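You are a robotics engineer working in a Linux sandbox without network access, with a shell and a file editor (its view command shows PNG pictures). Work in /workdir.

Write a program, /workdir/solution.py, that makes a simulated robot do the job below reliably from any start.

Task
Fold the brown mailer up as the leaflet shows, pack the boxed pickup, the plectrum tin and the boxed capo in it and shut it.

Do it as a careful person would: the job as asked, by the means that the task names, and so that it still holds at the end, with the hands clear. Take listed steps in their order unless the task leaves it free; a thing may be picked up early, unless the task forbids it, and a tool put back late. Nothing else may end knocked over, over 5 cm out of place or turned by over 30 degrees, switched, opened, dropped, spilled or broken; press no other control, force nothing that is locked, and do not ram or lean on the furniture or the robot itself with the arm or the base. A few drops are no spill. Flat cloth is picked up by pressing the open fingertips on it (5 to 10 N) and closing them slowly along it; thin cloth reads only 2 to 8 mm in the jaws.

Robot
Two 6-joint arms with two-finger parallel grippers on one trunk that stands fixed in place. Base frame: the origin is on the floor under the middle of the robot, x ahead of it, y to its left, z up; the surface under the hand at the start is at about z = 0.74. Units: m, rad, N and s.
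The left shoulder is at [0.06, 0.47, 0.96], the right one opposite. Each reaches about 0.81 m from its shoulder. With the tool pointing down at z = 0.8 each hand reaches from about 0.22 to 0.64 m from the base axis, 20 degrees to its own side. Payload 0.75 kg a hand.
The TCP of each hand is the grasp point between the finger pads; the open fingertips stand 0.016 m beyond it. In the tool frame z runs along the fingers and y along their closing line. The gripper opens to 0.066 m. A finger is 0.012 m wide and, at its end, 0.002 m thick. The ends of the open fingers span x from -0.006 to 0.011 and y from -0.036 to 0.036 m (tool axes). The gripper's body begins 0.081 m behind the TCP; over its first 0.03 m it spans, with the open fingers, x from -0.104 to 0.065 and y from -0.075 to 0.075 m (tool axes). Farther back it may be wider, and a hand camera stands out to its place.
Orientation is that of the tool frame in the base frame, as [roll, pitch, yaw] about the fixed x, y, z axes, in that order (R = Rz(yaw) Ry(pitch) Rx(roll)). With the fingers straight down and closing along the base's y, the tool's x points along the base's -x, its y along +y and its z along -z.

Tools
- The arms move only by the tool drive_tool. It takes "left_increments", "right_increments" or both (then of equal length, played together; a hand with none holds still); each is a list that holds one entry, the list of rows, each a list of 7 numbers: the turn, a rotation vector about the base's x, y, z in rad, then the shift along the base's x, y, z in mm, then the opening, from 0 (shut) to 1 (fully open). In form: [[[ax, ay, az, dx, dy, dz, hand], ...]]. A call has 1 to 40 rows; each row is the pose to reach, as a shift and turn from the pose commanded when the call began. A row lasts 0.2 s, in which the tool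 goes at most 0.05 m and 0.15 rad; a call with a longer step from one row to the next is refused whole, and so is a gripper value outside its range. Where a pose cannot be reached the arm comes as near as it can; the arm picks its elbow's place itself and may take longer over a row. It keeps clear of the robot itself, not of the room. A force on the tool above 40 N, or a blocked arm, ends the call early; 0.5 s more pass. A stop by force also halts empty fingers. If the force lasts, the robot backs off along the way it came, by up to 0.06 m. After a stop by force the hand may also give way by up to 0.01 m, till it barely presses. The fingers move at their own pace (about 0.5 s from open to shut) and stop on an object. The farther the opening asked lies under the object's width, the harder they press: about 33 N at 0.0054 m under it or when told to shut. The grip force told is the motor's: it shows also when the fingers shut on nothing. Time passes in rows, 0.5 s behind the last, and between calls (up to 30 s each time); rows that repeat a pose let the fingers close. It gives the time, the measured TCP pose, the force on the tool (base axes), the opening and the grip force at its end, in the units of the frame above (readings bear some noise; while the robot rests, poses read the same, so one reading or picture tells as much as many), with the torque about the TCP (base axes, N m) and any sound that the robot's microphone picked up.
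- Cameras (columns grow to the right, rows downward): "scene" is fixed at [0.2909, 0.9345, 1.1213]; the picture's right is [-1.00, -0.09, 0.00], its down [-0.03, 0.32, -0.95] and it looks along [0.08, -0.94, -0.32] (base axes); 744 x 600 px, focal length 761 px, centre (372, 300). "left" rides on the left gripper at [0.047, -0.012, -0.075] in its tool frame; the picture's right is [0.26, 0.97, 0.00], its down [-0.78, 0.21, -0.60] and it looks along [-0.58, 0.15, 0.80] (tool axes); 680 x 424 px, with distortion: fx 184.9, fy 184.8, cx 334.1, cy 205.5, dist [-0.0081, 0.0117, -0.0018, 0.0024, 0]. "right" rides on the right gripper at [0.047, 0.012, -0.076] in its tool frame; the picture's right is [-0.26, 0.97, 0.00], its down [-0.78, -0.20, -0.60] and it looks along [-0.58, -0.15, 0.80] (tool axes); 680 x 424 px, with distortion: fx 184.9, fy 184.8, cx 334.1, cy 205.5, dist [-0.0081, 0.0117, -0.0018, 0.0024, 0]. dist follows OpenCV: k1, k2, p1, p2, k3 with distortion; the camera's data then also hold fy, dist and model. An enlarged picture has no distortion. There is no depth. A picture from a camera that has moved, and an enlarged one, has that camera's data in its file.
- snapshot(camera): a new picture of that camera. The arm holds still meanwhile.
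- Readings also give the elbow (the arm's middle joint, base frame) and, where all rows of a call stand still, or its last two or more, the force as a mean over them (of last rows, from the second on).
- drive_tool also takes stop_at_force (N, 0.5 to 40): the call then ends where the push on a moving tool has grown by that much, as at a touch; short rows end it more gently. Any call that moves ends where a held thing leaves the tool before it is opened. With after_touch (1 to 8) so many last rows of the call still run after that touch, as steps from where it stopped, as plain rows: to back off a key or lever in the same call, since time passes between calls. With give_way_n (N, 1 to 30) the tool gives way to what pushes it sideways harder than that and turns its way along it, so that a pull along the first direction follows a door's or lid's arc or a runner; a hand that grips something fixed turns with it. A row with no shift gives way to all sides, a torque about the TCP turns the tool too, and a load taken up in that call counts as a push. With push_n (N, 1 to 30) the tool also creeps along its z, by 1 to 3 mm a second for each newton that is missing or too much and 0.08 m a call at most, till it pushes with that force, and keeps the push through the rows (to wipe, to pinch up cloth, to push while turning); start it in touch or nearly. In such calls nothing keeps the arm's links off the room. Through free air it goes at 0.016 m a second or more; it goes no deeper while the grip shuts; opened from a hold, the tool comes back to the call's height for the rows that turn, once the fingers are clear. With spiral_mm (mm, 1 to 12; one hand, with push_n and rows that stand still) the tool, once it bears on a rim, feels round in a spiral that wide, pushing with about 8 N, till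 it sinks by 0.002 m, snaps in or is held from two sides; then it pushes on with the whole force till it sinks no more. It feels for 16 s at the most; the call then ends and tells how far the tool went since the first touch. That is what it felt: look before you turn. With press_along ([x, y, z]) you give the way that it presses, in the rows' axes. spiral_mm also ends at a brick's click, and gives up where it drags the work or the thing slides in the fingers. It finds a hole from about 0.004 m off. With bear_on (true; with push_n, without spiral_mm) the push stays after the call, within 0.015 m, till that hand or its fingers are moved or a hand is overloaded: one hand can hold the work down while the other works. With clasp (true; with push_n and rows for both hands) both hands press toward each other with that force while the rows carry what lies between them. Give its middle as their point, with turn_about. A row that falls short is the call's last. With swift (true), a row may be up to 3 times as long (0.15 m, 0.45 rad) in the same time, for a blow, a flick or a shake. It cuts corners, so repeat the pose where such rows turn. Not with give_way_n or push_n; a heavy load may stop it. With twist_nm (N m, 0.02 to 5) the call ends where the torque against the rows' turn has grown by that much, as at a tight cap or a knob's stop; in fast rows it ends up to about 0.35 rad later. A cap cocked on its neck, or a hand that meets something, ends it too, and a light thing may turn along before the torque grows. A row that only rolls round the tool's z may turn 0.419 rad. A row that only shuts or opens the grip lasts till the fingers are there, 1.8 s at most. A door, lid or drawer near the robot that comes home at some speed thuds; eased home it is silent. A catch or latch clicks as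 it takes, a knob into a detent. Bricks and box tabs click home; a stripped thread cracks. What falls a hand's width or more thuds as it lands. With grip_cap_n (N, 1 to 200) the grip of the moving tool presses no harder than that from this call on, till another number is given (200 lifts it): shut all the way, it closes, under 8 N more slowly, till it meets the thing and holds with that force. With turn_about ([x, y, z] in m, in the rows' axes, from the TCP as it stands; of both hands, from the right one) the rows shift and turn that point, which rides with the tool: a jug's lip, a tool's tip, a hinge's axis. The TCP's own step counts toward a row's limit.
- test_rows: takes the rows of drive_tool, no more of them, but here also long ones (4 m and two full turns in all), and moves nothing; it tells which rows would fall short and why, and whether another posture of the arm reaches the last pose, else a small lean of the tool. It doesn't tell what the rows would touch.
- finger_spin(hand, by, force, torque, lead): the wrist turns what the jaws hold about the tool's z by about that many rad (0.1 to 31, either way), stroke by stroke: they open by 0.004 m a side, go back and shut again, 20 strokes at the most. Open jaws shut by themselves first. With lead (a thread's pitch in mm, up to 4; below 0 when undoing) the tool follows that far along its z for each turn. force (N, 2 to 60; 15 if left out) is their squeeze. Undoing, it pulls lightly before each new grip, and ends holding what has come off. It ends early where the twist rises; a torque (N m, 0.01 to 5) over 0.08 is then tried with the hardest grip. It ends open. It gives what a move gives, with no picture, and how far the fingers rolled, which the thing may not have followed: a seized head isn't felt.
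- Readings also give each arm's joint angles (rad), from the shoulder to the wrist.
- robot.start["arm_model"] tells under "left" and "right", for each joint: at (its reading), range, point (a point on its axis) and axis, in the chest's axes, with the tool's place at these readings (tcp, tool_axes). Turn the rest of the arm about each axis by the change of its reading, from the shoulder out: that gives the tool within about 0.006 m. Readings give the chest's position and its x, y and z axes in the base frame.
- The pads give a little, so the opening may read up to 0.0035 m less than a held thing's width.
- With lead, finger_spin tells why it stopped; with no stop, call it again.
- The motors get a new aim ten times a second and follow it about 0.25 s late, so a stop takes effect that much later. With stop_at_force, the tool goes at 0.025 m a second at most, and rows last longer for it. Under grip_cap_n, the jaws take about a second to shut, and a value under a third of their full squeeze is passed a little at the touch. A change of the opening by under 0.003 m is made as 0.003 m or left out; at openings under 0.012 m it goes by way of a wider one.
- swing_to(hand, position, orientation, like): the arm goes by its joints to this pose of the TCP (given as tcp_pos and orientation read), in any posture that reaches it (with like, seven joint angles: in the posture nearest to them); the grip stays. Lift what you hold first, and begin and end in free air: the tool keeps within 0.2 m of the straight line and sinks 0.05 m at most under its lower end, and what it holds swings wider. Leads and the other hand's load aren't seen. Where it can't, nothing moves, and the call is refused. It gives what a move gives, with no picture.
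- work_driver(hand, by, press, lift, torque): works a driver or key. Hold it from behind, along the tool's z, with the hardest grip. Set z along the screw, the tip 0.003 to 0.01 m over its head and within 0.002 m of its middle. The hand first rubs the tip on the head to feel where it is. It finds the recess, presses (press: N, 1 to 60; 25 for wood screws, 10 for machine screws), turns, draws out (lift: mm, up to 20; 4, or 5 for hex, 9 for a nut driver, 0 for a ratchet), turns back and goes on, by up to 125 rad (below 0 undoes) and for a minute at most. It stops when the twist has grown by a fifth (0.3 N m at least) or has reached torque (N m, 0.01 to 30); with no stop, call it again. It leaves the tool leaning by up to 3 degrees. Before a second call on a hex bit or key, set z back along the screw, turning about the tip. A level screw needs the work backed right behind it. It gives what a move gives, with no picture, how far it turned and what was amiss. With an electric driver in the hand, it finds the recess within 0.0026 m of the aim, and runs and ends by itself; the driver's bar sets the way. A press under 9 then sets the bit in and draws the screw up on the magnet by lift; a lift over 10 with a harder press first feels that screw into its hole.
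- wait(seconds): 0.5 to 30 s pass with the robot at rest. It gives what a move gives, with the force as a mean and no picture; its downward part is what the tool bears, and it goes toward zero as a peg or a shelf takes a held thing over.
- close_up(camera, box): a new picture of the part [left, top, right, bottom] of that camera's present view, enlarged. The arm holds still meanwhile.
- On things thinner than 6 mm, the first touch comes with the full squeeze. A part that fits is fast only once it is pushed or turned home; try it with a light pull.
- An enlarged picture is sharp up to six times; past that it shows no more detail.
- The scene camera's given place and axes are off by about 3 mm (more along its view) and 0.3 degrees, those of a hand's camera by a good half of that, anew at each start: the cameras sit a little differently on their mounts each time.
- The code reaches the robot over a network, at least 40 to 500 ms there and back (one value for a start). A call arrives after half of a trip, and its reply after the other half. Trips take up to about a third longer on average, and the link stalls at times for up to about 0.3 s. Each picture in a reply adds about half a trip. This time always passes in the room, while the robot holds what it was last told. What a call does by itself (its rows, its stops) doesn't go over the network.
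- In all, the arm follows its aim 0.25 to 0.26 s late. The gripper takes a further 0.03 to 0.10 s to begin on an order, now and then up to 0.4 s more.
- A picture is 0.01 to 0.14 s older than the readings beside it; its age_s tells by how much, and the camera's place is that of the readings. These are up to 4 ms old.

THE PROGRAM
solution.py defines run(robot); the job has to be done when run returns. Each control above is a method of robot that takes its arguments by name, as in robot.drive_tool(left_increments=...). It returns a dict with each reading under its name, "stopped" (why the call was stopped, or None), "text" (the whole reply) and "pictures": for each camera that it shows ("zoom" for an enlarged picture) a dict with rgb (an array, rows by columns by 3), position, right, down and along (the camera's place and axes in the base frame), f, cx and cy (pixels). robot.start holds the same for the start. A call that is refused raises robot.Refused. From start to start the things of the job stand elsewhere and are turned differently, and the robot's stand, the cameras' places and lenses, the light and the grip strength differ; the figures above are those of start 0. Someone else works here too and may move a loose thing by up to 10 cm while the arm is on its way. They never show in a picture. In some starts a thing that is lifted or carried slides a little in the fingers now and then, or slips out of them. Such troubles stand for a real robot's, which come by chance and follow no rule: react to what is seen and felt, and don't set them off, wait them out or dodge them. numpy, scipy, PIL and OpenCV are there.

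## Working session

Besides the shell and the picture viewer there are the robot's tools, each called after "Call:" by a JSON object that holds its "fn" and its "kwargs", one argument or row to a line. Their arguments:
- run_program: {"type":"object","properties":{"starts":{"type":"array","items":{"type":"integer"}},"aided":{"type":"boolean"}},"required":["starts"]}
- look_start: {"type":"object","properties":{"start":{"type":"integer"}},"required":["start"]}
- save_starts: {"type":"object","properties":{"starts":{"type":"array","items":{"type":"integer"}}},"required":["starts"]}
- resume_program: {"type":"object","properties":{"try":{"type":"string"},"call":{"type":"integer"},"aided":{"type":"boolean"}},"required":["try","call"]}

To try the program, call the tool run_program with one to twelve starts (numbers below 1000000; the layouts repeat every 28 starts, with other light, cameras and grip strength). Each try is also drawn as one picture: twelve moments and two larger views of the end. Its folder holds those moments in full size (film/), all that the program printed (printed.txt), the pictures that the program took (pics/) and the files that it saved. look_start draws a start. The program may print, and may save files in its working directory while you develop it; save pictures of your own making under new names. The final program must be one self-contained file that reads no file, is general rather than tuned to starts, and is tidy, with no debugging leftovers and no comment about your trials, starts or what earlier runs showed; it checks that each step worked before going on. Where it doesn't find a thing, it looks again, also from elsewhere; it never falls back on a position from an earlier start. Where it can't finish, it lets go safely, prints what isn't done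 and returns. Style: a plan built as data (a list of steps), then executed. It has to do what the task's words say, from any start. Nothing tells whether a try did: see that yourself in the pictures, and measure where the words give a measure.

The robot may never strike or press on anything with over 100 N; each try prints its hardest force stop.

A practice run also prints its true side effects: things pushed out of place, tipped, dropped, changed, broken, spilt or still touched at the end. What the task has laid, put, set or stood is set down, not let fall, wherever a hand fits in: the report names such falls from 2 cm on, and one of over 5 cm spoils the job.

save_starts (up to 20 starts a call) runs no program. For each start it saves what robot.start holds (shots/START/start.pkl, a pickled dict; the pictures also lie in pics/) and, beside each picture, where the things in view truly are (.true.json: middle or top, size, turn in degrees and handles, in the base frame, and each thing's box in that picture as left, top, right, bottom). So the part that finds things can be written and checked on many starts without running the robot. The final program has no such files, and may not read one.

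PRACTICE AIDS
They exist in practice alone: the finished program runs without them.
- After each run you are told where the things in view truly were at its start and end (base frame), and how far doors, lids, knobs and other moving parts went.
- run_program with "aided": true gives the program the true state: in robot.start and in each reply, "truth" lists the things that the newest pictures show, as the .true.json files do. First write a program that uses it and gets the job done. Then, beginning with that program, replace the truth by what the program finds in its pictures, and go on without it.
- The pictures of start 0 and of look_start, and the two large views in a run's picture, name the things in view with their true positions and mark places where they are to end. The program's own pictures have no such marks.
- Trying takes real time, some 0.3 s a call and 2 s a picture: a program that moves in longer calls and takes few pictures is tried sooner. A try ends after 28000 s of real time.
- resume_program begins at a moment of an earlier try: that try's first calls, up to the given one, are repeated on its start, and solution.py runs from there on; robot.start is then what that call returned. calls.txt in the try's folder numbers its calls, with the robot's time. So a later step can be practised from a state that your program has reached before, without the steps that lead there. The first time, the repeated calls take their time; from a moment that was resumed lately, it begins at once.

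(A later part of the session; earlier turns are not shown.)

```bash
cd /workdir; cat dev/hook.py dev/obs.py dev/build.sh dev/dry.sh dev/all.sh dev/p.sh; ls runs | tail -20
```

```text
import pickle, os, time, traceback
np.set_printoptions(precision=1, suppress=True, linewidth=200)
SHORT = {"front wall": "front", "back wall": "back", "lid": "lid", "tuck flap": "tuck"}
for _s in SIDES:
    SHORT.update({_s + " inner wall": _s + " inner", _s + " wall top": _s + " top", _s + " outer wall": _s + " outer",
                  _s + " front ear": _s + " front ear", _s + " back ear": _s + " back ear", _s + " lid wing": _s + " wing"})
GOODS_T = {'order board': 'board', 'boxed pickup': 'pickup', 'plectrum tin': 'tin', 'boxed capo': 'capo'}
def abbr(k): return ''.join(w[0] for w in k.split()).upper() if ' ' in k else k
def mstr(m, keys=None): return ' '.join('%s=%.0f' % (abbr(k), v) for k, v in m.items() if (k in keys if keys else abs(v) >= 1.5))
LOGF = None
def log(*a):
    global LOGF
    if DRY: return print(*a)
    LOGF = LOGF or open('log.txt', 'w'); print(*a, file=LOGF, flush=True)
class Proxy:
    def __init__(s, robot, n=0):
        s.r = robot; s.n = n; s.start = robot.start; s.Refused = robot.Refused; s.true = {}; s.items = {}; s.fresh = set(); s.t = 0; s.last = None; s.note(robot.start)
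    def note(s, r):
        s.t = r.get('time_s', s.t)
        for t in r.get('truth') or []:
            n = t['name']
            if n == 'brown mailer':
                s.true.update(x=t['centre'][0] * 1000, y=t['centre'][1] * 1000, yaw=(t['yaw'] + 270) % 360 - 180, z=t['centre'][2] * 1000 - 741, tilt=t['tilt']); s.fresh |= {'x', 'y', 'yaw', 'z', 'tilt'}
            elif 'now' in t:
                k = SHORT.get(n[13:], n); s.true[k] = t['now']; s.fresh.add(k)
            elif n in GOODS_T: s.items[GOODS_T[n]] = t; s.fresh.add(GOODS_T[n])
    def __getattr__(s, k):
        f = getattr(s.r, k)
        def g(**kw):
            s.n += 1; r = f(**kw)
            if r.get('pictures'): s.note(r); s.last = r['pictures']
            s.t = r.get('time_s', s.t)
            if r.get('stopped'): log('  STOP', s.n, r['stopped'])
            if r.get('heard'): log('  HEARD', s.n, r['heard'])
            return r
        return g
def arms_state(job): return {n: {k: (tuple(v) if k == 'way' else v) for k, v in a.__dict__.items()} for n, a in job.arms.items()}
def cp(job, label):
    if DRY: return print('== %s t=%.0f' % (label, job.robot.t))
    d = dict(arms=arms_state(job), mailer=job.mailer and dict(job.mailer), things={k: tuple(v) for k, v in job.things.items()}, true=job.robot.true, items=job.robot.items, pics=job.pics0,
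             rig={k: getattr(job.rig, k) for k in ('clicks', 'cap', 'caps')}, label=label,
             extra={k: v for k, v in job.__dict__.items() if k not in ('robot', 'rig', 'arms', 'cameras', 'mailer', 'things', 'pics0')})
    pickle.dump(d, open('cp_%d.pkl' % job.robot.n, 'wb')); log('== CP', job.robot.n, label, 't=%.0f' % job.robot.t)
def begin(robot):
    if not RESUME:
        job = Job(Proxy(robot)); job.label = None; job.pics0 = {k: v for k, v in robot.start.items() if k != 'truth'}
        for p in job.pics0['pictures'].values(): p.pop('truth', None)
        return job
    d = pickle.load(open('/workdir/runs/%s/cp_%d.pkl' % RESUME, 'rb'))
    p = Proxy(robot, RESUME[1]); p.start = d['pics']; p.true = d['true']; p.items = d['items']; job = Job(p); job.pics0 = d['pics']
    for n, a in job.arms.items(): a.__dict__.update({k: v for k, v in d['arms'][n].items() if k != 'limits'}); a.way = Way(*a.way)
    job.mailer = d['mailer'] and Mailer(d['mailer']); job.things = {k: Block(*v) for k, v in d['things'].items()}; job.__dict__.update(d['extra']); job.rig.__dict__.update(d.get('rig', {})); job.label = d.get('label'); job.calibrated = True
    return job
def zoom(job, tag='', uvw=(0, 0, 60), size=460):
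    if DRY: return
    p = job.pics0['pictures']['scene']; d = job.mailer.point(*uvw) / 1000 - p['position']; z = d @ p['along']
    x = p['f'] * (d @ p['right']) / z + p['cx']; y = p['f'] * (d @ p['down']) / z + p['cy']; h = min(size / 2000 * p['f'] / z, 299)
    x = np.clip(x, h * 1.24, 744 - h * 1.24); y = np.clip(y, h, 600 - h); job.robot.fresh = set()
    job.robot.close_up(camera='scene', box=[int(x - h * 1.24), int(y - h), int(x + h * 1.24), int(y + h)])
    log(' ', job.robot.n, tag, 'T:', mstr({k: v for k, v in job.robot.true.items() if k in job.robot.fresh}))
def explain(job, name, stroke, bent=1, rolls=(0, 1)):
    arm = job.arms[name]
    for roll in [(np.eye(3), HALF_ROLL)[i] for i in rolls]:
        print(' roll')
        for way, mailer, _ in stroke:
            q = arm.solve(way._replace(rot=way.rot @ roll), bent)
            if q is None: print('   unreach', mailer.local(way.pos)); continue
            sp = balls(arm, q, way.gap); a = from_blocks(sp, stack(FURNITURE[1:] + list(job.things.values()))); b = from_blocks(sp, stack(FURNITURE[:1] + panel_blocks(mailer)))
            print('  ', mailer.local(way.pos).round(), np.round(q, 2).tolist(), 'around %.0f #%d card %.0f #%d' % (a.min(), a.argmin(), b[18:].min(), b[18:].argmin() + 18), 'other %.0f' % from_balls(sp, job.standing(OTHER[name])).min())
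def offline(run, call):
    global RESUME
    RESUME = (run, call)
    class R: start = {}; Refused = ZeroDivisionError
    return begin(R)
def desc(c):
    w, m, _ = c.stroke[min(2, len(c.stroke) - 1)]; z = -w.rot[:, 2] @ m.rot; y = w.rot[:, 1] @ m.rot
    return '%s %.0f at %s lean %.0f az %.0f close %.0f q345 %s' % (c.name, c.score, m.local(w.pos).round(), np.degrees(np.arccos(np.clip(z[2], -1, 1))), bearing(z), bearing(y), c.start[3:].round(1))
def sc(job, name, st, others=None): return ' '.join('%.0f%s' % (x.score, '+-'[int(x.start[4] < 0)]) for x in choices(job, name, [st], others, enough=99)) or '.'
_si = Stroke.__init__
def _sinit(self, job, c): log('   ', job.robot.n, desc(c)); _si(self, job, c)
Stroke.__init__ = _sinit
_snap = Job.snap
def _s(self, name):
    v = _snap(self, name); o = self.arms[OTHER[name]]; p = self.robot.last[name]
    v.raw = dict(name=name, joints=v.joints, hidden=balls(o, o.joints, o.gap), gap=self.arms[name].gap, n=self.robot.n,
                 picture={k: (cv2.imencode('.png', x)[1] if k == 'rgb' else x) for k, x in p.items() if k != 'truth'})
    return v
Job.snap = _s
def record(job, kind, views, focus, **more):
    d = dict(kind=kind, views=[v.raw for v in views], focus=focus, prior=dict(job.mailer), true=dict(job.robot.true), fresh=set(job.robot.fresh), items=dict(job.robot.items),
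             things={k: tuple(v) for k, v in job.things.items()}, holding=dict(job.holding), calib={n: (a.offset, a.camera_shift) for n, a in job.arms.items()}, gauge=getattr(job, 'gauge', None), scenes=job.robot.scenes, **more)
    pickle.dump(d, open('obs_%04d.pkl' % job.robot.n, 'wb'))
_round = Job.look_round
def _lr(self, glances):
    self.robot.fresh = set(); self.robot.scenes = []
    if not DRY: self.robot.scenes = [scene_raw(self)]
    return _round(self, glances)
Job.look_round = _lr
def true_interpret(job, views, creases):
    t, fresh = job.robot.true, job.robot.fresh; record(job, 'inspect', views, creases)
    m = job.mailer.but({k: t[k] for k in CREASES if k in fresh}).but({k: t[k] + job.gauge[k] for k in PLACE})
    f = fit(views, m, {'x': 4., 'y': 4., 'yaw': 1.5}, (6, 4, 3, 3))
    log('  look', job.robot.n, mstr(m, list(creases) + list(PLACE)), 'unseen', [abbr(k) for k in creases if k not in fresh], 'moved', np.subtract(m.place, job.mailer.place), 'fit', np.subtract(f.place, m.place), 'z %.0f' % t['z'])
    return f
def true_goods(job):
    if not hasattr(job, 'gauge'): job.gauge = {k: job.mailer[k] - job.robot.true[k] for k in PLACE}
    b = job.things.get('board'); target = b.centre if b else vec(380, -220, TABLE); job.robot.fresh = set()
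    qs = job.viewpoints('right', target, (260, 320), 10, 30); qs.sort(key=lambda q: job.arms['right'].tip(q)[1][2, 2])
    views = job.look_round([('right', q) for q in qs[:2]]); record(job, 'goods', views, ())
    g = vec(job.gauge['x'], job.gauge['y'], 0)
    job.things = {n: Block(rot_z(np.radians(t['yaw'])), np.array(t['centre']) * 1000 + g, np.array(t['size']) * 500) for n, t in job.robot.items.items() if n not in job.packed}
    log('  goods', job.robot.n, {n: (b.centre[:2].round().tolist(), round(bearing(b.rot[:, 0]))) for n, b in job.things.items()})
def true_confirm(job, name):
    if CONFIRM: job.robot.fresh = set(); job.robot.scenes = [scene_raw(job)]; record(job, 'confirm', [job.snap(name)], ())
DRY = False; CONFIRM = False; RESUME = None
def aided():
    Job.interpret = true_interpret; Job.find_goods = true_goods; Job.confirm = true_confirm
class Enough(Exception): pass
def run_plan(job, last=None, limit=3, skip=()):
    plan = make_plan(); titles = [s.title for s in plan]; n = Counter()
    def wrapped(step):
        def action(job):
            n[step.title] += 1
            if n[step.title] > limit: raise Enough('gave up: ' + step.title)
            cp(job, 'before ' + step.title + ' x%d' % n[step.title]); step.action(job)
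        return step._replace(action=action)
    try: left = execute(job, [wrapped(s) for s in plan[:titles.index(last) + 1 if last else None] if s.title not in skip]); left = left and 'gave up: ' + left.title
    except Enough as e: left = e
    cp(job, 'end'); print('*', left or 'DONE', {k: v for k, v in n.items() if v > 1}, mstr(job.robot.true))
_play = Rig.play
def _pl(self, stations, rest=1):
    try: _play(self, stations, rest)
    finally:
        if WATCH and not DRY: watch(JOB, list(stations))
Rig.play = _pl
def watch(job, names):
    r = job.rig.reply; m = job.mailer
    log('     .', job.robot.n, *('%s tip %s want %s gap %.1f/%.0f F %s' % (n[0], m.local(job.arms[n].tip()[0]).round().astype(int), m.local(job.arms[n].way.pos).round().astype(int), job.arms[n].gap, job.arms[n].way.gap, np.round(r[n + '_contact_force']).astype(int)) for n in names))
    if WATCH is not True:
        job.robot.fresh = set(); job.robot.snapshot(camera='scene'); log('        T', mstr({k: v for k, v in job.robot.true.items() if k in job.robot.fresh}, WATCH + ['x', 'y', 'yaw']))
def watched(name, keys=True):
    f = globals()[name]
    def g(job, *a):
        global WATCH
        old = WATCH; WATCH = keys(*a) if callable(keys) else keys
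        try:
            if WATCH and not DRY: watch(job, [n for n in SIDES if np.abs(job.arms[n].goal - PARKED).max() > .01])
            return f(job, *a)
        finally: WATCH = old
    globals()[name] = g
WATCH = None
def scene_raw(job):
    p = job.robot.snapshot(camera='scene')['pictures']['scene']
    return dict(hidden=np.concatenate([balls(a, a.joints, a.gap) for a in job.arms.values()]), picture={k: (cv2.imencode('.png', x)[1] if k == 'rgb' else x) for k, x in p.items() if k != 'truth'})
def run(robot):
    global JOB
    job = JOB = begin(robot)
    try: experiment(job)
    except Exception: print(traceback.format_exc()[-700:])
def dry(job=None):
    "run the experiment without physics"
    global DRY, survey
    DRY = True; job = job or offline(*RESUME)
    def play(stations, rest=1, **o):
        job.robot.t += .2 * (max(len(job.arms[n].commands(p)) for n, p in stations.items()) + rest) + .8
        for n in stations: job.arms[n].joints = job.arms[n].goal
        job.rig.clicks += 2
        if 'right' in stations: job.arms['right'].gap = GAPS.get(job.robot.t * 0, 0)
    def swing(n, q): a = job.arms[n]; a.joints = a.goal = q; a.way = Way(*a.tip(q), a.way.gap); a.sent = a.chain(q)[:2]
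    job.rig.play = play; job.rig.swing = swing; job.snap = lambda name: None; job.confirm = lambda name: None
    job.interpret = lambda views, creases: job.mailer; job.find_goods = lambda: None
    class Any(float):
        def __sub__(s, o): return 0.
    GAPS = {0: Any()}
    c0 = time.time()
    try: experiment(job)
    except Exception: print(traceback.format_exc()[-700:])
    print('cpu %.0f s, robot %.0f s' % (time.time() - c0, job.robot.t)); return job
def fake(start):
    "a job for dry runs, from a saved start and its truth"
    global RESUME
    import json
    RESUME = None; st = pickle.load(open('/workdir/shots/%d/start.pkl' % start, 'rb'))
    st['truth'] = [t for c in ('scene', 'left', 'right') for t in json.load(open('/workdir/shots/%d/pics/000_%s.true.json' % (start, c)))['things']]
    class R: Refused = ZeroDivisionError
    R.start = st; job = begin(R); t = job.robot.true; job.mailer = flat_mailer(t['x'], t['y'], t['yaw'])
    job.things = {n: Block(rot_z(np.radians(t['yaw'])), np.array(t['centre']) * 1000, np.array(t['size']) * 500) for n, t in job.robot.items.items()}
    if 'board' not in job.things:
        P = np.array([b.centre for b in job.things.values()]); d = np.linalg.svd(P - P.mean(0))[2][0]
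        job.things['board'] = Block(about_w(bearing(d) + 90), vec(*P.mean(0)[:2], 744), vec(65, 120, 4))
    for a in job.arms.values(): a.joints = PARKED; a.halt()
    job.calibrated = True
    return job
def why(job, name, strokes, handled=(), others=None, n=60):
    "for each option the worst moment"
    arm = job.arms[name]; around = FURNITURE[1:] + [b for k, b in job.things.items() if k not in handled]; others = job.standing(OTHER[name]) if others is None else others
    for k, stroke in enumerate(list(strokes)[:n]):
        out = []
        for roll in (np.eye(3), HALF_ROLL):
            worst = (99, ''); last = None
            for i, (way, mailer, _) in enumerate(stroke):
                q = arm.solve(way._replace(rot=way.rot @ roll), 1)
                if q is None: worst = (-999, 'unreach@%d' % i); break
                if last is not None and np.abs(q - last).max() > 1.3: worst = (-999, 'jump@%d j%d' % (i, np.abs(q - last).argmax())); break
                last = q; sp = balls(arm, q, way.gap); B = FURNITURE[:1] + panel_blocks(mailer)
                a = [(from_blocks(sp, stack([b])).min() + 5, 'around%d#%d@%d' % (j, from_blocks(sp, stack([b])).argmin(), i)) for j, b in enumerate(around)]
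                a += [(from_blocks(sp[18:], stack([b])).min() + 5, '%s#%d@%d' % (abbr((['table'] + NAMES)[j]), from_blocks(sp[18:], stack([b])).argmin() + 18, i)) for j, b in enumerate(B)]
                a += [(from_balls(sp, others).min(), 'other@%d' % i), (120 * min((q - arm.limits[0]).min(), (arm.limits[1] - q).min()), 'limit@%d' % i), (72 * (q[2] - arm.crook - .13), 'elbow@%d' % i), (72 * (abs(q[4]) - .2), 'wrist@%d' % i)]
                worst = min(worst, *a)
            out.append('%.0f %s' % worst)
        if DRY or k < 6: log("     opt", k, " | ".join(out))
_bc = best_choice
def best_choice(job, name, strokes, **w):
    try: return _bc(job, name, strokes, **w)
    except Failed:
        if not getattr(job, 'told', 0): why(job, name, strokes, w.get('handled', ())); job.told = 1
        raise
import sys,glob,pickle; sys.path.insert(0,'/workdir/dev')
from sol import *
def show(run,a=0,b=9999):
    for f in sorted(glob.glob(f'/workdir/runs/{run}/obs_*.pkl')):
        n=int(f[-8:-4])
        if a<=n<=b:
            d=pickle.load(open(f,'rb')); print(n,d['kind'],''.join(v['name'][0] for v in d['views']),mstr({k:v for k,v in d['true'].items() if k in d['fresh']}))
if __name__=='__main__': show(sys.argv[1],*map(int,sys.argv[2:]))
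def load(run,n):
    d=pickle.load(open(f'/workdir/runs/{run}/obs_{n:04d}.pkl','rb'))
    st=pickle.load(open(sorted(glob.glob(f'/workdir/runs/{run}/cp_*.pkl'))[0],'rb'))['pics']
    arms={k:Arm(k,st) for k in SIDES}
    for k,a in arms.items(): a.offset,a.camera_shift=d['calib'][k]
    V=[]
    for r in d['views']:
        a=arms[r['name']]; a.joints=r['joints']; a.gap=r['gap']; p=dict(r['picture']); p['rgb']=cv2.imdecode(p['rgb'],1)
        V.append(View(p,a,r['hidden'])); V[-1].raw=p['rgb']
    d['V']=V; d['arms']=arms; d['prior']=Mailer(d['prior']); t=d['true']
    d['T']=d['prior'].but({k:t[k] for k in CREASES if k in d['fresh']}).but({k:t[k]+(d['gauge'] or {}).get(k,0) for k in PLACE if k in d['fresh']})
    return d
def draw(v,*ms,gamma=.7):
    im=np.ascontiguousarray((255*(v.raw/255.)**gamma).astype(np.uint8)[:,:,::-1])
    for m,c in zip(ms,((0,255,0),(0,0,255),(255,255,0))):
        pan,pts,_,ol=v.edges(m)
        for p in v.project(carry(m.frames(),pan,pts)): cv2.circle(im,tuple(np.int32(p.round())),1,c,-1)
    return im
def sheet(ims,cols=3,out='/workdir/dev/m.png'):
    ims=ims+[ims[0]*0]*(-len(ims)%cols); cv2.imwrite(out,np.vstack([np.hstack(ims[i:i+cols]) for i in range(0,len(ims),cols)]))
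#!/bin/sh
# build.sh [experiment files...] : concatenate src + extras into solution.py
cd /workdir
python3 - "$@" <<'P'
import sys,glob
parts=[open(f).read().rstrip('\n') for f in sorted(glob.glob('src/*.py'))+sys.argv[1:]]
s='\n\n\n'.join(p.lstrip('\n') for p in parts)+'\n'
open('solution.py','w').write(s); open('dev/sol.py','w').write(s)
compile(s,'solution.py','exec')
P
python3 dev/names.py
#!/bin/sh
# dry.sh [start]
cd /workdir; sh dev/build.sh dev/hook.py dev/x.py && cd dev && if [ -n "$1" ]; then python3 -c "import sol; sol.dry(sol.fake($1))"; else python3 -c "import sol; sol.dry()"; fi
#!/bin/sh
cd /workdir; sh dev/build.sh dev/hook.py dev/x.py; cd dev
one() { python3 -c "import sol; sol.dry(sol.fake($1))" > /tmp/dry_$1.txt 2>&1; }
for s in ${@:-$(seq 0 27)}; do echo $s; done | xargs -P 2 -I{} sh -c 'python3 -c "import sol; sol.dry(sol.fake({}))" > /tmp/dry_{}.txt 2>&1'
for s in ${@:-$(seq 0 27)}; do echo "$s: $(grep -E '^    0 (left|right)' /tmp/dry_$s.txt | awk '{printf "%s ", $3}') $(grep -E '^\*|no room|no free|cannot|Error' /tmp/dry_$s.txt | uniq | head -2 | tr '\n' ' ') $(tail -1 /tmp/dry_$s.txt)"; done
#!/bin/sh
# p.sh [run-prefix] [width]: the log of the last run(s)
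cd /workdir/runs; for d in $(ls -d ${1:-$(ls | tail -1 | cut -c1-3)_}*); do echo "#### $d"; cat $d/log.txt $d/printed.txt | grep -v '^ *$' | cut -c1-${2:-170}; done
069_start2
070_start2
071_start2
072_start2
073_start0
073_start10
073_start19
074_start28
074_start32
074_start38
074_start41
074_start47
074_start55
075_start38
077_start29
077_start33
077_start36
077_start44
077_start50
077_start53
```

```bash
cd /workdir; sh dev/p.sh 077_start50 200 | tail -42; ls runs/077_start50 | grep -v -E 'cp_|obs_' ; ls runs/077_start50/film; sed -n '402,425p' runs/077_start50/calls.txt | cut -c1-200
```

```text
     . 351 r tip [-13 -93  88] want [-10 -95  88] gap 0.0/0 F [ 3  4 -5]
        T x=410 y=104 yaw=1 RI=98 back=88 front=88 RT=81 RO=90
  look 361 RO=90 RT=81 RI=98 x=410 y=100 yaw=1 unseen [] moved [ 3.9 -2.8  0.4] fit [ 1.1 -0.7 -0.5] z 0
== CP 361 before roll the left side wall over x1 t=1117
    361 right 14 at [-25. -95.  42.] lean 25 az -180 close 90 q345 [-0.4  1.   1.3]
  look 374 x=340 y=6 yaw=-0 unseen [] moved [-5.3 -4.4 -0.1] fit [-1.2  1.2 -0.1] z 2
    374 left 7 at [ -5. 226.  18.] lean 44 az 95 close 85 q345 [-1.4  0.8  1.3]
     . 383 l tip [ 0 94 23] want [-5 95 16] gap 8.7/0 F [ 7 -7  2] r tip [-20 -95  38] want [-18 -92  42] gap 8.4/0 F [0 0 9]
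        T x=339 y=9 yaw=0 front=88 LO=90 LT=70 LI=110
     . 385 l tip [-5 95 46] want [-5 95 46] gap 13.6/15 F [ 0  0 -6]
        T x=338 y=10 yaw=0 front=88 LO=90 LT=69 LI=109
  HEARD 387 click, click
     . 387 l tip [-7 95 29] want [-5 95 34] gap 9.3/0 F [ 4 -8 13]
        T x=338 y=10 yaw=0 front=88 LO=90 LT=80 LI=100
     . 389 l tip [-7 95 28] want [-5 95 29] gap 9.3/0 F [-2  0  7]
        T x=338 y=10 yaw=0 front=89 LO=90 LT=80 LI=100
     . 391 l tip [-5 94 89] want [-5 95 88] gap 0.0/0 F [-1  0 -5]
        T x=338 y=10 yaw=0 LO=90 LT=80 LI=99
  look 402 LO=90 LT=80 LI=99 x=340 y=7 yaw=-0 unseen [] moved [ 1.2 -0.2  0.1] fit [0.1 0.9 0. ] z 0
== CP 402 before pack the pickup x1 t=1234
  goods 408 {'pickup': ([578.0, -370.0], -146), 'tin': ([536.0, -300.0], -155), 'capo': ([495.0, -233.0], -144), 'board': ([538.0, -303.0], -149)}
    408 right -2 at [ 242. -375.   13.] lean 16 az 34 close 124 q345 [-0.   1.7 -0.4]
  STOP 418 stopped in row 11 (right hand): the force on the tool passed its limit at 40 N (the readings are from after the stop); the commanded pose is now the measured one
  look 427 front=90 back=91 lid=24 tuck=-0 LFE=90 LBE=90 LW=-1 LO=90 LT=80 LI=99 RFE=90 RBE=90 RW=1 RO=90 RT=94 RI=85 x=261 y=116 yaw=-3 unseen ['LFE', 'LBE', 'LO', 'LT', 'LI'] moved [-79.1 108.1  -3.
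== CP 427 before pack the pickup x2 t=1306
  goods 433 {'pickup': ([371.0, -26.0], -3), 'tin': ([536.0, -300.0], -155), 'capo': ([495.0, -233.0], -144), 'board': ([538.0, -303.0], -149)}
     opt 0 -999 unreach@16 | -999 unreach@16
     opt 1 -999 unreach@16 | -999 unreach@16
     opt 2 -999 unreach@16 | -999 unreach@16
     opt 3 -999 unreach@16 | -999 unreach@16
     opt 4 -999 unreach@16 | -999 unreach@16
     opt 5 -999 unreach@16 | -999 unreach@16
  look 442 front=90 back=91 lid=24 tuck=-0 LFE=90 LBE=90 LW=-1 LO=90 LT=87 LI=93 RFE=90 RBE=90 RW=1 RO=90 RT=94 RI=85 x=261 y=116 yaw=-3 unseen ['LFE', 'LBE', 'RFE'] moved [ 0.  -0.5  0.4] fit [ 0.7  
== CP 442 before pack the pickup x3 t=1343
  goods 448 {'pickup': ([371.0, -26.0], -3), 'tin': ([536.0, -300.0], -155), 'capo': ([495.0, -233.0], -144), 'board': ([538.0, -303.0], -149)}
  look 457 front=90 back=91 lid=24 tuck=-0 LFE=90 LBE=90 LW=-1 LO=90 LT=87 LI=93 RFE=90 RBE=90 RW=1 RO=90 RT=94 RI=85 x=261 y=116 yaw=-3 unseen ['LFE', 'LBE', 'RFE'] moved [-0.7 -1.2  0.5] fit [ 0.6  
== CP 457 end t=1376
turn the left back ear in: stopped in row 26 (left hand): the arm was blocked (hand on something outside); the commanded pose is now the measured one
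pack the pickup: stopped in row 11 (right hand): the force on the tool passed its limit at 40 N (the readings are from after the stop); the commanded pose is now the measured one
pack the pickup: no room for the right hand
pack the pickup: no room for the right hand
* gave up: pack the pickup {'lay the blank square': 3, 'turn the left back ear in': 2, 'pack the pickup': 4} x=259 y=119 yaw=-3 RI=85 back=91 front=90 RT=94 LO=90 RO=90 LBE=90 LFE=90 RBE=90 RFE=90 LT=
calls.txt
film
film.png
log.txt
pics
printed.txt
solution.py
00_0s.png
01_159s.png
02_429s.png
03_624s.png
04_862s.png
05_1024s.png
06_1066s.png
07_1124s.png
08_1196s.png
09_1252s.png
10_1322s.png
11_1376s.png
402 1234.5 s drive_tool
403 1234.7 s snapshot
404 1238.8 s drive_tool
405 1238.9 s snapshot
406 1243.0 s drive_tool
407 1243.2 s snapshot
408 1246.6 s drive_tool
409 1251.2 s drive_tool
410 1252.3 s drive_tool
411 1252.5 s snapshot
412 1252.8 s snapshot
413 1255.2 s drive_tool
414 1258.9 s drive_tool
415 1267.6 s drive_tool
416 1272.9 s drive_tool
417 1274.0 s drive_tool
418 1276.9 s drive_tool
419 1277.8 s swing_to
420 1280.0 s drive_tool
421 1287.1 s swing_to
422 1288.0 s snapshot
423 1292.8 s drive_tool
424 1293.0 s snapshot
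425 1299.2 s drive_tool
```

```bash
cd /workdir; sh dev/p.sh 077_start29 200 | grep -v '^      *[.T] ' | tail -75
```

```text
    235 left 6 at [-106.  109.   19.] lean 48 az 117 close 90 q345 [-2.4  0.7  1.8]
  look 247 front=62 LFE=33 x=410 y=96 yaw=-2 unseen [] moved [ 5.6 -0.3 -0.9] fit [-1.3  0.9 -0.2] z 1
    247 right 14 at [-80. -50.  35.] lean 37 az -136 close -180 q345 [-0.8  0.4  0.3]
  look 261 front=88 LFE=33 RFE=1 x=411 y=97 yaw=0 unseen [] moved [ 5.8 -2.8  0.1] fit [ 0.7 -0.   0.2] z 0
    261 left 10 at [-55. 141.  41.] lean 12 az 135 close 45 q345 [-0.1  0.5  0.4]
  look 276 LFE=86 x=411 y=96 yaw=0 unseen [] moved [-0.7 -1.  -0.2] fit [ 0.3 -0.4 -0.3] z 0
== CP 276 before fold the front wall up and its right ear in x1 t=926
    276 left 3 at [-63.  30.  40.] lean 25 az 93 close -180 q345 [-0.6  0.6 -1.7]
  look 289 front=87 LFE=86 RFE=1 x=404 y=102 yaw=-1 unseen [] moved [-1.2  2.2 -0.9] fit [-0.6  0.   0.4] z 0
    289 right 11 at [ -80. -137.   41.] lean 12 az -135 close 135 q345 [-0.1  0.7  0.3]
  look 304 RFE=88 x=405 y=106 yaw=1 unseen [] moved [1.6 4.  1.6] fit [-0.5  1.8  0.2] z 0
== CP 304 before roll the right side wall over x1 t=1032
    304 right -3 at [ -10. -226.   18.] lean 45 az -100 close 100 q345 [ 1.5  0.6 -0.9]
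  HEARD 331 click, click
  look 341 RO=90 RT=82 RI=98 x=410 y=107 yaw=3 unseen [] moved [ 5.5 -0.8  1.8] fit [ 0.2 -0.6 -0.1] z 0
== CP 341 before roll the left side wall over x1 t=1150
    341 right 14 at [-25. -95.  42.] lean 25 az 180 close 90 q345 [-0.4  1.   1.3]
  look 354 x=344 y=7 yaw=0 unseen [] moved [-1.2 -2.8  0.1] fit [-0.   1.1 -0.4] z 1
    354 left 10 at [ -5. 226.  18.] lean 44 az 95 close 85 q345 [-1.4  0.7  1.2]
  HEARD 367 click, click
  look 381 LO=90 LT=80 LI=99 x=343 y=9 yaw=0 unseen [] moved [-1.   0.9  0.4] fit [-0.1 -0.4  0.5] z 0
== CP 381 before pack the pickup x1 t=1279
  goods 387 {'pickup': ([421.0, -242.0], -45), 'tin': ([360.0, -298.0], -54), 'capo': ([302.0, -351.0], -43), 'board': ([363.0, -296.0], -48)}
    387 right 5 at [  73. -249.   13.] lean 16 az 134 close -136 q345 [-0.3  0.9 -1.4]
  STOP 393 stopped in row 6 (right hand): the held thing left the tool; the commanded pose is now the measured one
  look 404 front=89 back=89 lid=2 tuck=0 LFE=90 LBE=90 LW=0 LO=90 LT=80 LI=99 RFE=90 RBE=90 RW=1 RO=90 RT=82 RI=98 x=343 y=9 yaw=0 unseen ['LBE', 'RBE'] moved [ 0.1  0.4 -0.5] fit [-1.4 -0.4  0.2] z 0
== CP 404 before pack the pickup x2 t=1350
  goods 410 {'pickup': ([419.0, -242.0], -45), 'tin': ([360.0, -298.0], -54), 'capo': ([302.0, -351.0], -43), 'board': ([363.0, -296.0], -48)}
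    410 right 4 at [  73. -248.   13.] lean 16 az 135 close -135 q345 [-0.3  0.9 -1.4]
  STOP 417 stopped in row 22 (right hand): the held thing left the tool; the commanded pose is now the measured one
  look 427 front=89 back=89 lid=2 tuck=0 LFE=90 LBE=90 LW=0 LO=90 LT=80 LI=99 RFE=90 RBE=90 RW=1 RO=90 RT=82 RI=98 x=343 y=9 yaw=0 unseen ['back', 'LFE', 'LBE'] moved [ 1.4  0.4 -0.2] fit [-0.4  0.6  
== CP 427 before pack the pickup x3 t=1419
  goods 433 {'pickup': ([352.0, -176.0], -1), 'tin': ([360.0, -298.0], -54), 'capo': ([302.0, -351.0], -43), 'board': ([363.0, -296.0], -48)}
    433 right 4 at [   3. -186.   10.] lean 16 az 178 close -92 q345 [-0.4  0.6 -1.9]
  look 448 x=343 y=9 yaw=0 unseen [] moved [ 0.4 -0.6 -0.6] fit [-1.7  1.1  0.5] z 0
== CP 448 before pack the tin x1 t=1479
  goods 454 {'tin': ([360.0, -298.0], -54), 'capo': ([302.0, -351.0], -43), 'board': ([363.0, -296.0], -48)}
    454 right 3 at [  13. -305.   14.] lean 16 az 125 close -145 q345 [-0.4  0.8 -1.2]
  look 470 x=343 y=9 yaw=0 unseen [] moved [ 1.7 -1.1 -0.5] fit [-0.8  1.3  0.3] z 0
== CP 470 before pack the capo x1 t=1544
  goods 476 {'capo': ([302.0, -351.0], -43), 'board': ([363.0, -296.0], -48)}
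    476 right -1 at [ -45. -358.   13.] lean 16 az 137 close -133 q345 [-0.4  0.6 -1.3]
  look 491 x=343 y=8 yaw=0 unseen [] moved [ 0.8 -2.3 -0.3] fit [-1.2  1.4  0.6] z 0
== CP 491 before bend the tuck flap x1 t=1606
    491 left 15 at [-10.  95.  42.] lean 25 az 180 close 90 q345 [ 0.5  0.8 -1.5]
  look 503 x=368 y=99 yaw=-1 unseen [] moved [-2.2 -0.8 -0.9] fit [-1.5  0.4  0.1] z 0
    503 right 10 at [ 59. -56. 223.] lean 65 az -91 close 0 q345 [1.4 0.8 1.3]
  look 518 lid=-1 tuck=40 x=369 y=109 yaw=-1 unseen [] moved [ 2.5  9.6 -0.1] fit [-0.5  1.3  0.3] z 0
== CP 518 before bend the tuck flap x2 t=1697
    518 left 15 at [-10.  95.  42.] lean 25 az 180 close -90 q345 [0.6 0.6 1.8]
  look 530 x=372 y=100 yaw=0 unseen [] moved [1.8 0.2 0.1] fit [-1.3  0.7  0.4] z 0
    530 right 12 at [ 47. -56. 216.] lean 71 az -106 close -0 q345 [2.  0.6 0.2]
  look 545 lid=-1 tuck=55 x=373 y=100 yaw=1 unseen [] moved [ 2.3 -0.7  0.6] fit [-0.6 -0.9 -0.8] z 0
== CP 545 before bend the wings x1 t=1788
    545 left 2 at [ 64. 119. 140.] lean 35 az 88 close -0 q345 [-0.7  1.1  1.7]
    549 right 2 at [  63. -119.  140.] lean 35 az -89 close 179 q345 [ 0.6  0.9 -1.1]
  look 562 lid=-0 LW=45 RW=46 x=375 y=96 yaw=3 unseen [] moved [ 2.6 -3.1  2.8] fit [-0.5  0.7 -0.6] z 0
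== CP 562 before turn the wings in x1 t=1841
    562 left 15 at [ 61. 101. 140.] lean 60 az 90 close -180 q345 [-1.3  1.1 -0.9]
    566 right 14 at [  61. -101.  140.] lean 70 az -90 close 0 q345 [1.6 1.  1. ]
  STOP 571 stopped in row 32 (left hand): the force on the tool passed its limit at 50 N (the readings are from after the stop); the commanded pose is now the measured one
  look 583 front=90 back=91 lid=8 tuck=54 LFE=90 LBE=90 LW=43 LO=90 LT=94 LI=86 RFE=90 RBE=90 RW=46 RO=90 RT=95 RI=85 x=302 y=90 yaw=4 unseen ['LFE', 'LBE', 'RBE'] moved [-72.5  -6.7   1.6] fit [ 0.1 
== CP 583 before turn the wings in x2 t=1909
    583 left 14 at [ 47. 101. 139.] lean 80 az 92 close 180 q345 [-1.7  1.4 -0.1]
    586 right 15 at [  47. -101.  139.] lean 70 az -93 close -0 q345 [1.8 0.9 0.6]
  look 599 lid=30 tuck=54 LW=97 RW=97 x=304 y=86 yaw=5 unseen [] moved [ 1.9 -3.7  0.6] fit [-2.5  1.2 -0.1] z 0
== CP 599 before shut the lid x1 t=1964
    599 right 15 at [ 69. -68.   7.] lean 42 az -72 close 108 q345 [ 0.9  0.9 -0.1]
    604 left 15 at [-36. -55. 131.] lean 6 az 0 close -0 q345 [-0.3  1.7  0.6]
  look 618 lid=91 tuck=88 x=301 y=87 yaw=2 unseen [] moved [-0.5 -0.2 -2.9] fit [-0.6 -1.6  0. ] z 0
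== CP 618 end t=2024
pack the pickup: stopped in row 6 (right hand): the held thing left the tool; the commanded pose is now the measured one
pack the pickup: stopped in row 22 (right hand): the held thing left the tool; the commanded pose is now the measured one
turn the wings in: stopped in row 32 (left hand): the force on the tool passed its limit at 50 N (the readings are from after the stop); the commanded pose is now the measured one
* DONE {'lay the blank square': 3, 'pack the pickup': 3, 'bend the tuck flap': 2, 'turn the wings in': 2} x=303 y=87 yaw=2 front=89 RFE=90 RO=90 RT=94 RBE=90 back=91 RI=85 LFE=90 LO=90 LBE=90 LT=94 LI
```

```bash
cd /workdir; ls runs/077_start50/pics | sed -n '/^41/p;/^42/p'; cat dev/mont.py; python3 - <<'P'
import cv2,glob
import numpy as np
a=cv2.imread('runs/077_start50/film/09_1252s.png'); print(a.shape)
fs=sorted(glob.glob('runs/077_start50/pics/41[12]*.png'))+sorted(glob.glob('runs/077_start50/pics/422*.png')); print(fs)
ims=[a]+[cv2.imread(f) for f in fs]
ims=[cv2.resize(i,(640,int(640*i.shape[0]/i.shape[1]))) for i in ims]
H=max(i.shape[0] for i in ims); ims=[np.pad(i,((0,H-i.shape[0]),(0,0),(0,0))) for i in ims]
ims+= [ims[0]*0]*(-len(ims)%2)
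cv2.imwrite('dev/m.png',np.vstack([np.hstack(ims[i:i+2]) for i in range(0,len(ims),2)]))
P
```

```text
411_scene.json
411_scene.png
412_left.json
412_left.png
419_scene.json
419_scene.png
421_scene.json
421_scene.png
423_scene.json
423_scene.png
425_scene.json
425_scene.png
427_scene.json
427_scene.png
import cv2,sys,numpy as np,glob
# mont.py out cols width gain files...
out,cols,w,gain=sys.argv[1],int(sys.argv[2]),int(sys.argv[3]),float(sys.argv[4])
ims=[]
for f in sys.argv[5:]:
    im=cv2.imread(f); im=(255*(im/255.)**(1/gain)).astype(np.uint8)
    im=cv2.resize(im,(w,int(im.shape[0]*w/im.shape[1])),interpolation=cv2.INTER_AREA)
    cv2.putText(im,f.split('/')[-1][:-4],(4,16),0,.55,(0,255,255),2); ims.append(im)
H=max(i.shape[0] for i in ims); ims=[np.pad(i,((0,H-i.shape[0]),(0,0),(0,0))) for i in ims]
while len(ims)%cols: ims.append(ims[0]*0)
cv2.imwrite(out,np.vstack([np.hstack(ims[i:i+cols]) for i in range(0,len(ims),cols)]))
(400, 640, 3)
['runs/077_start50/pics/411_scene.png', 'runs/077_start50/pics/412_left.png']
```

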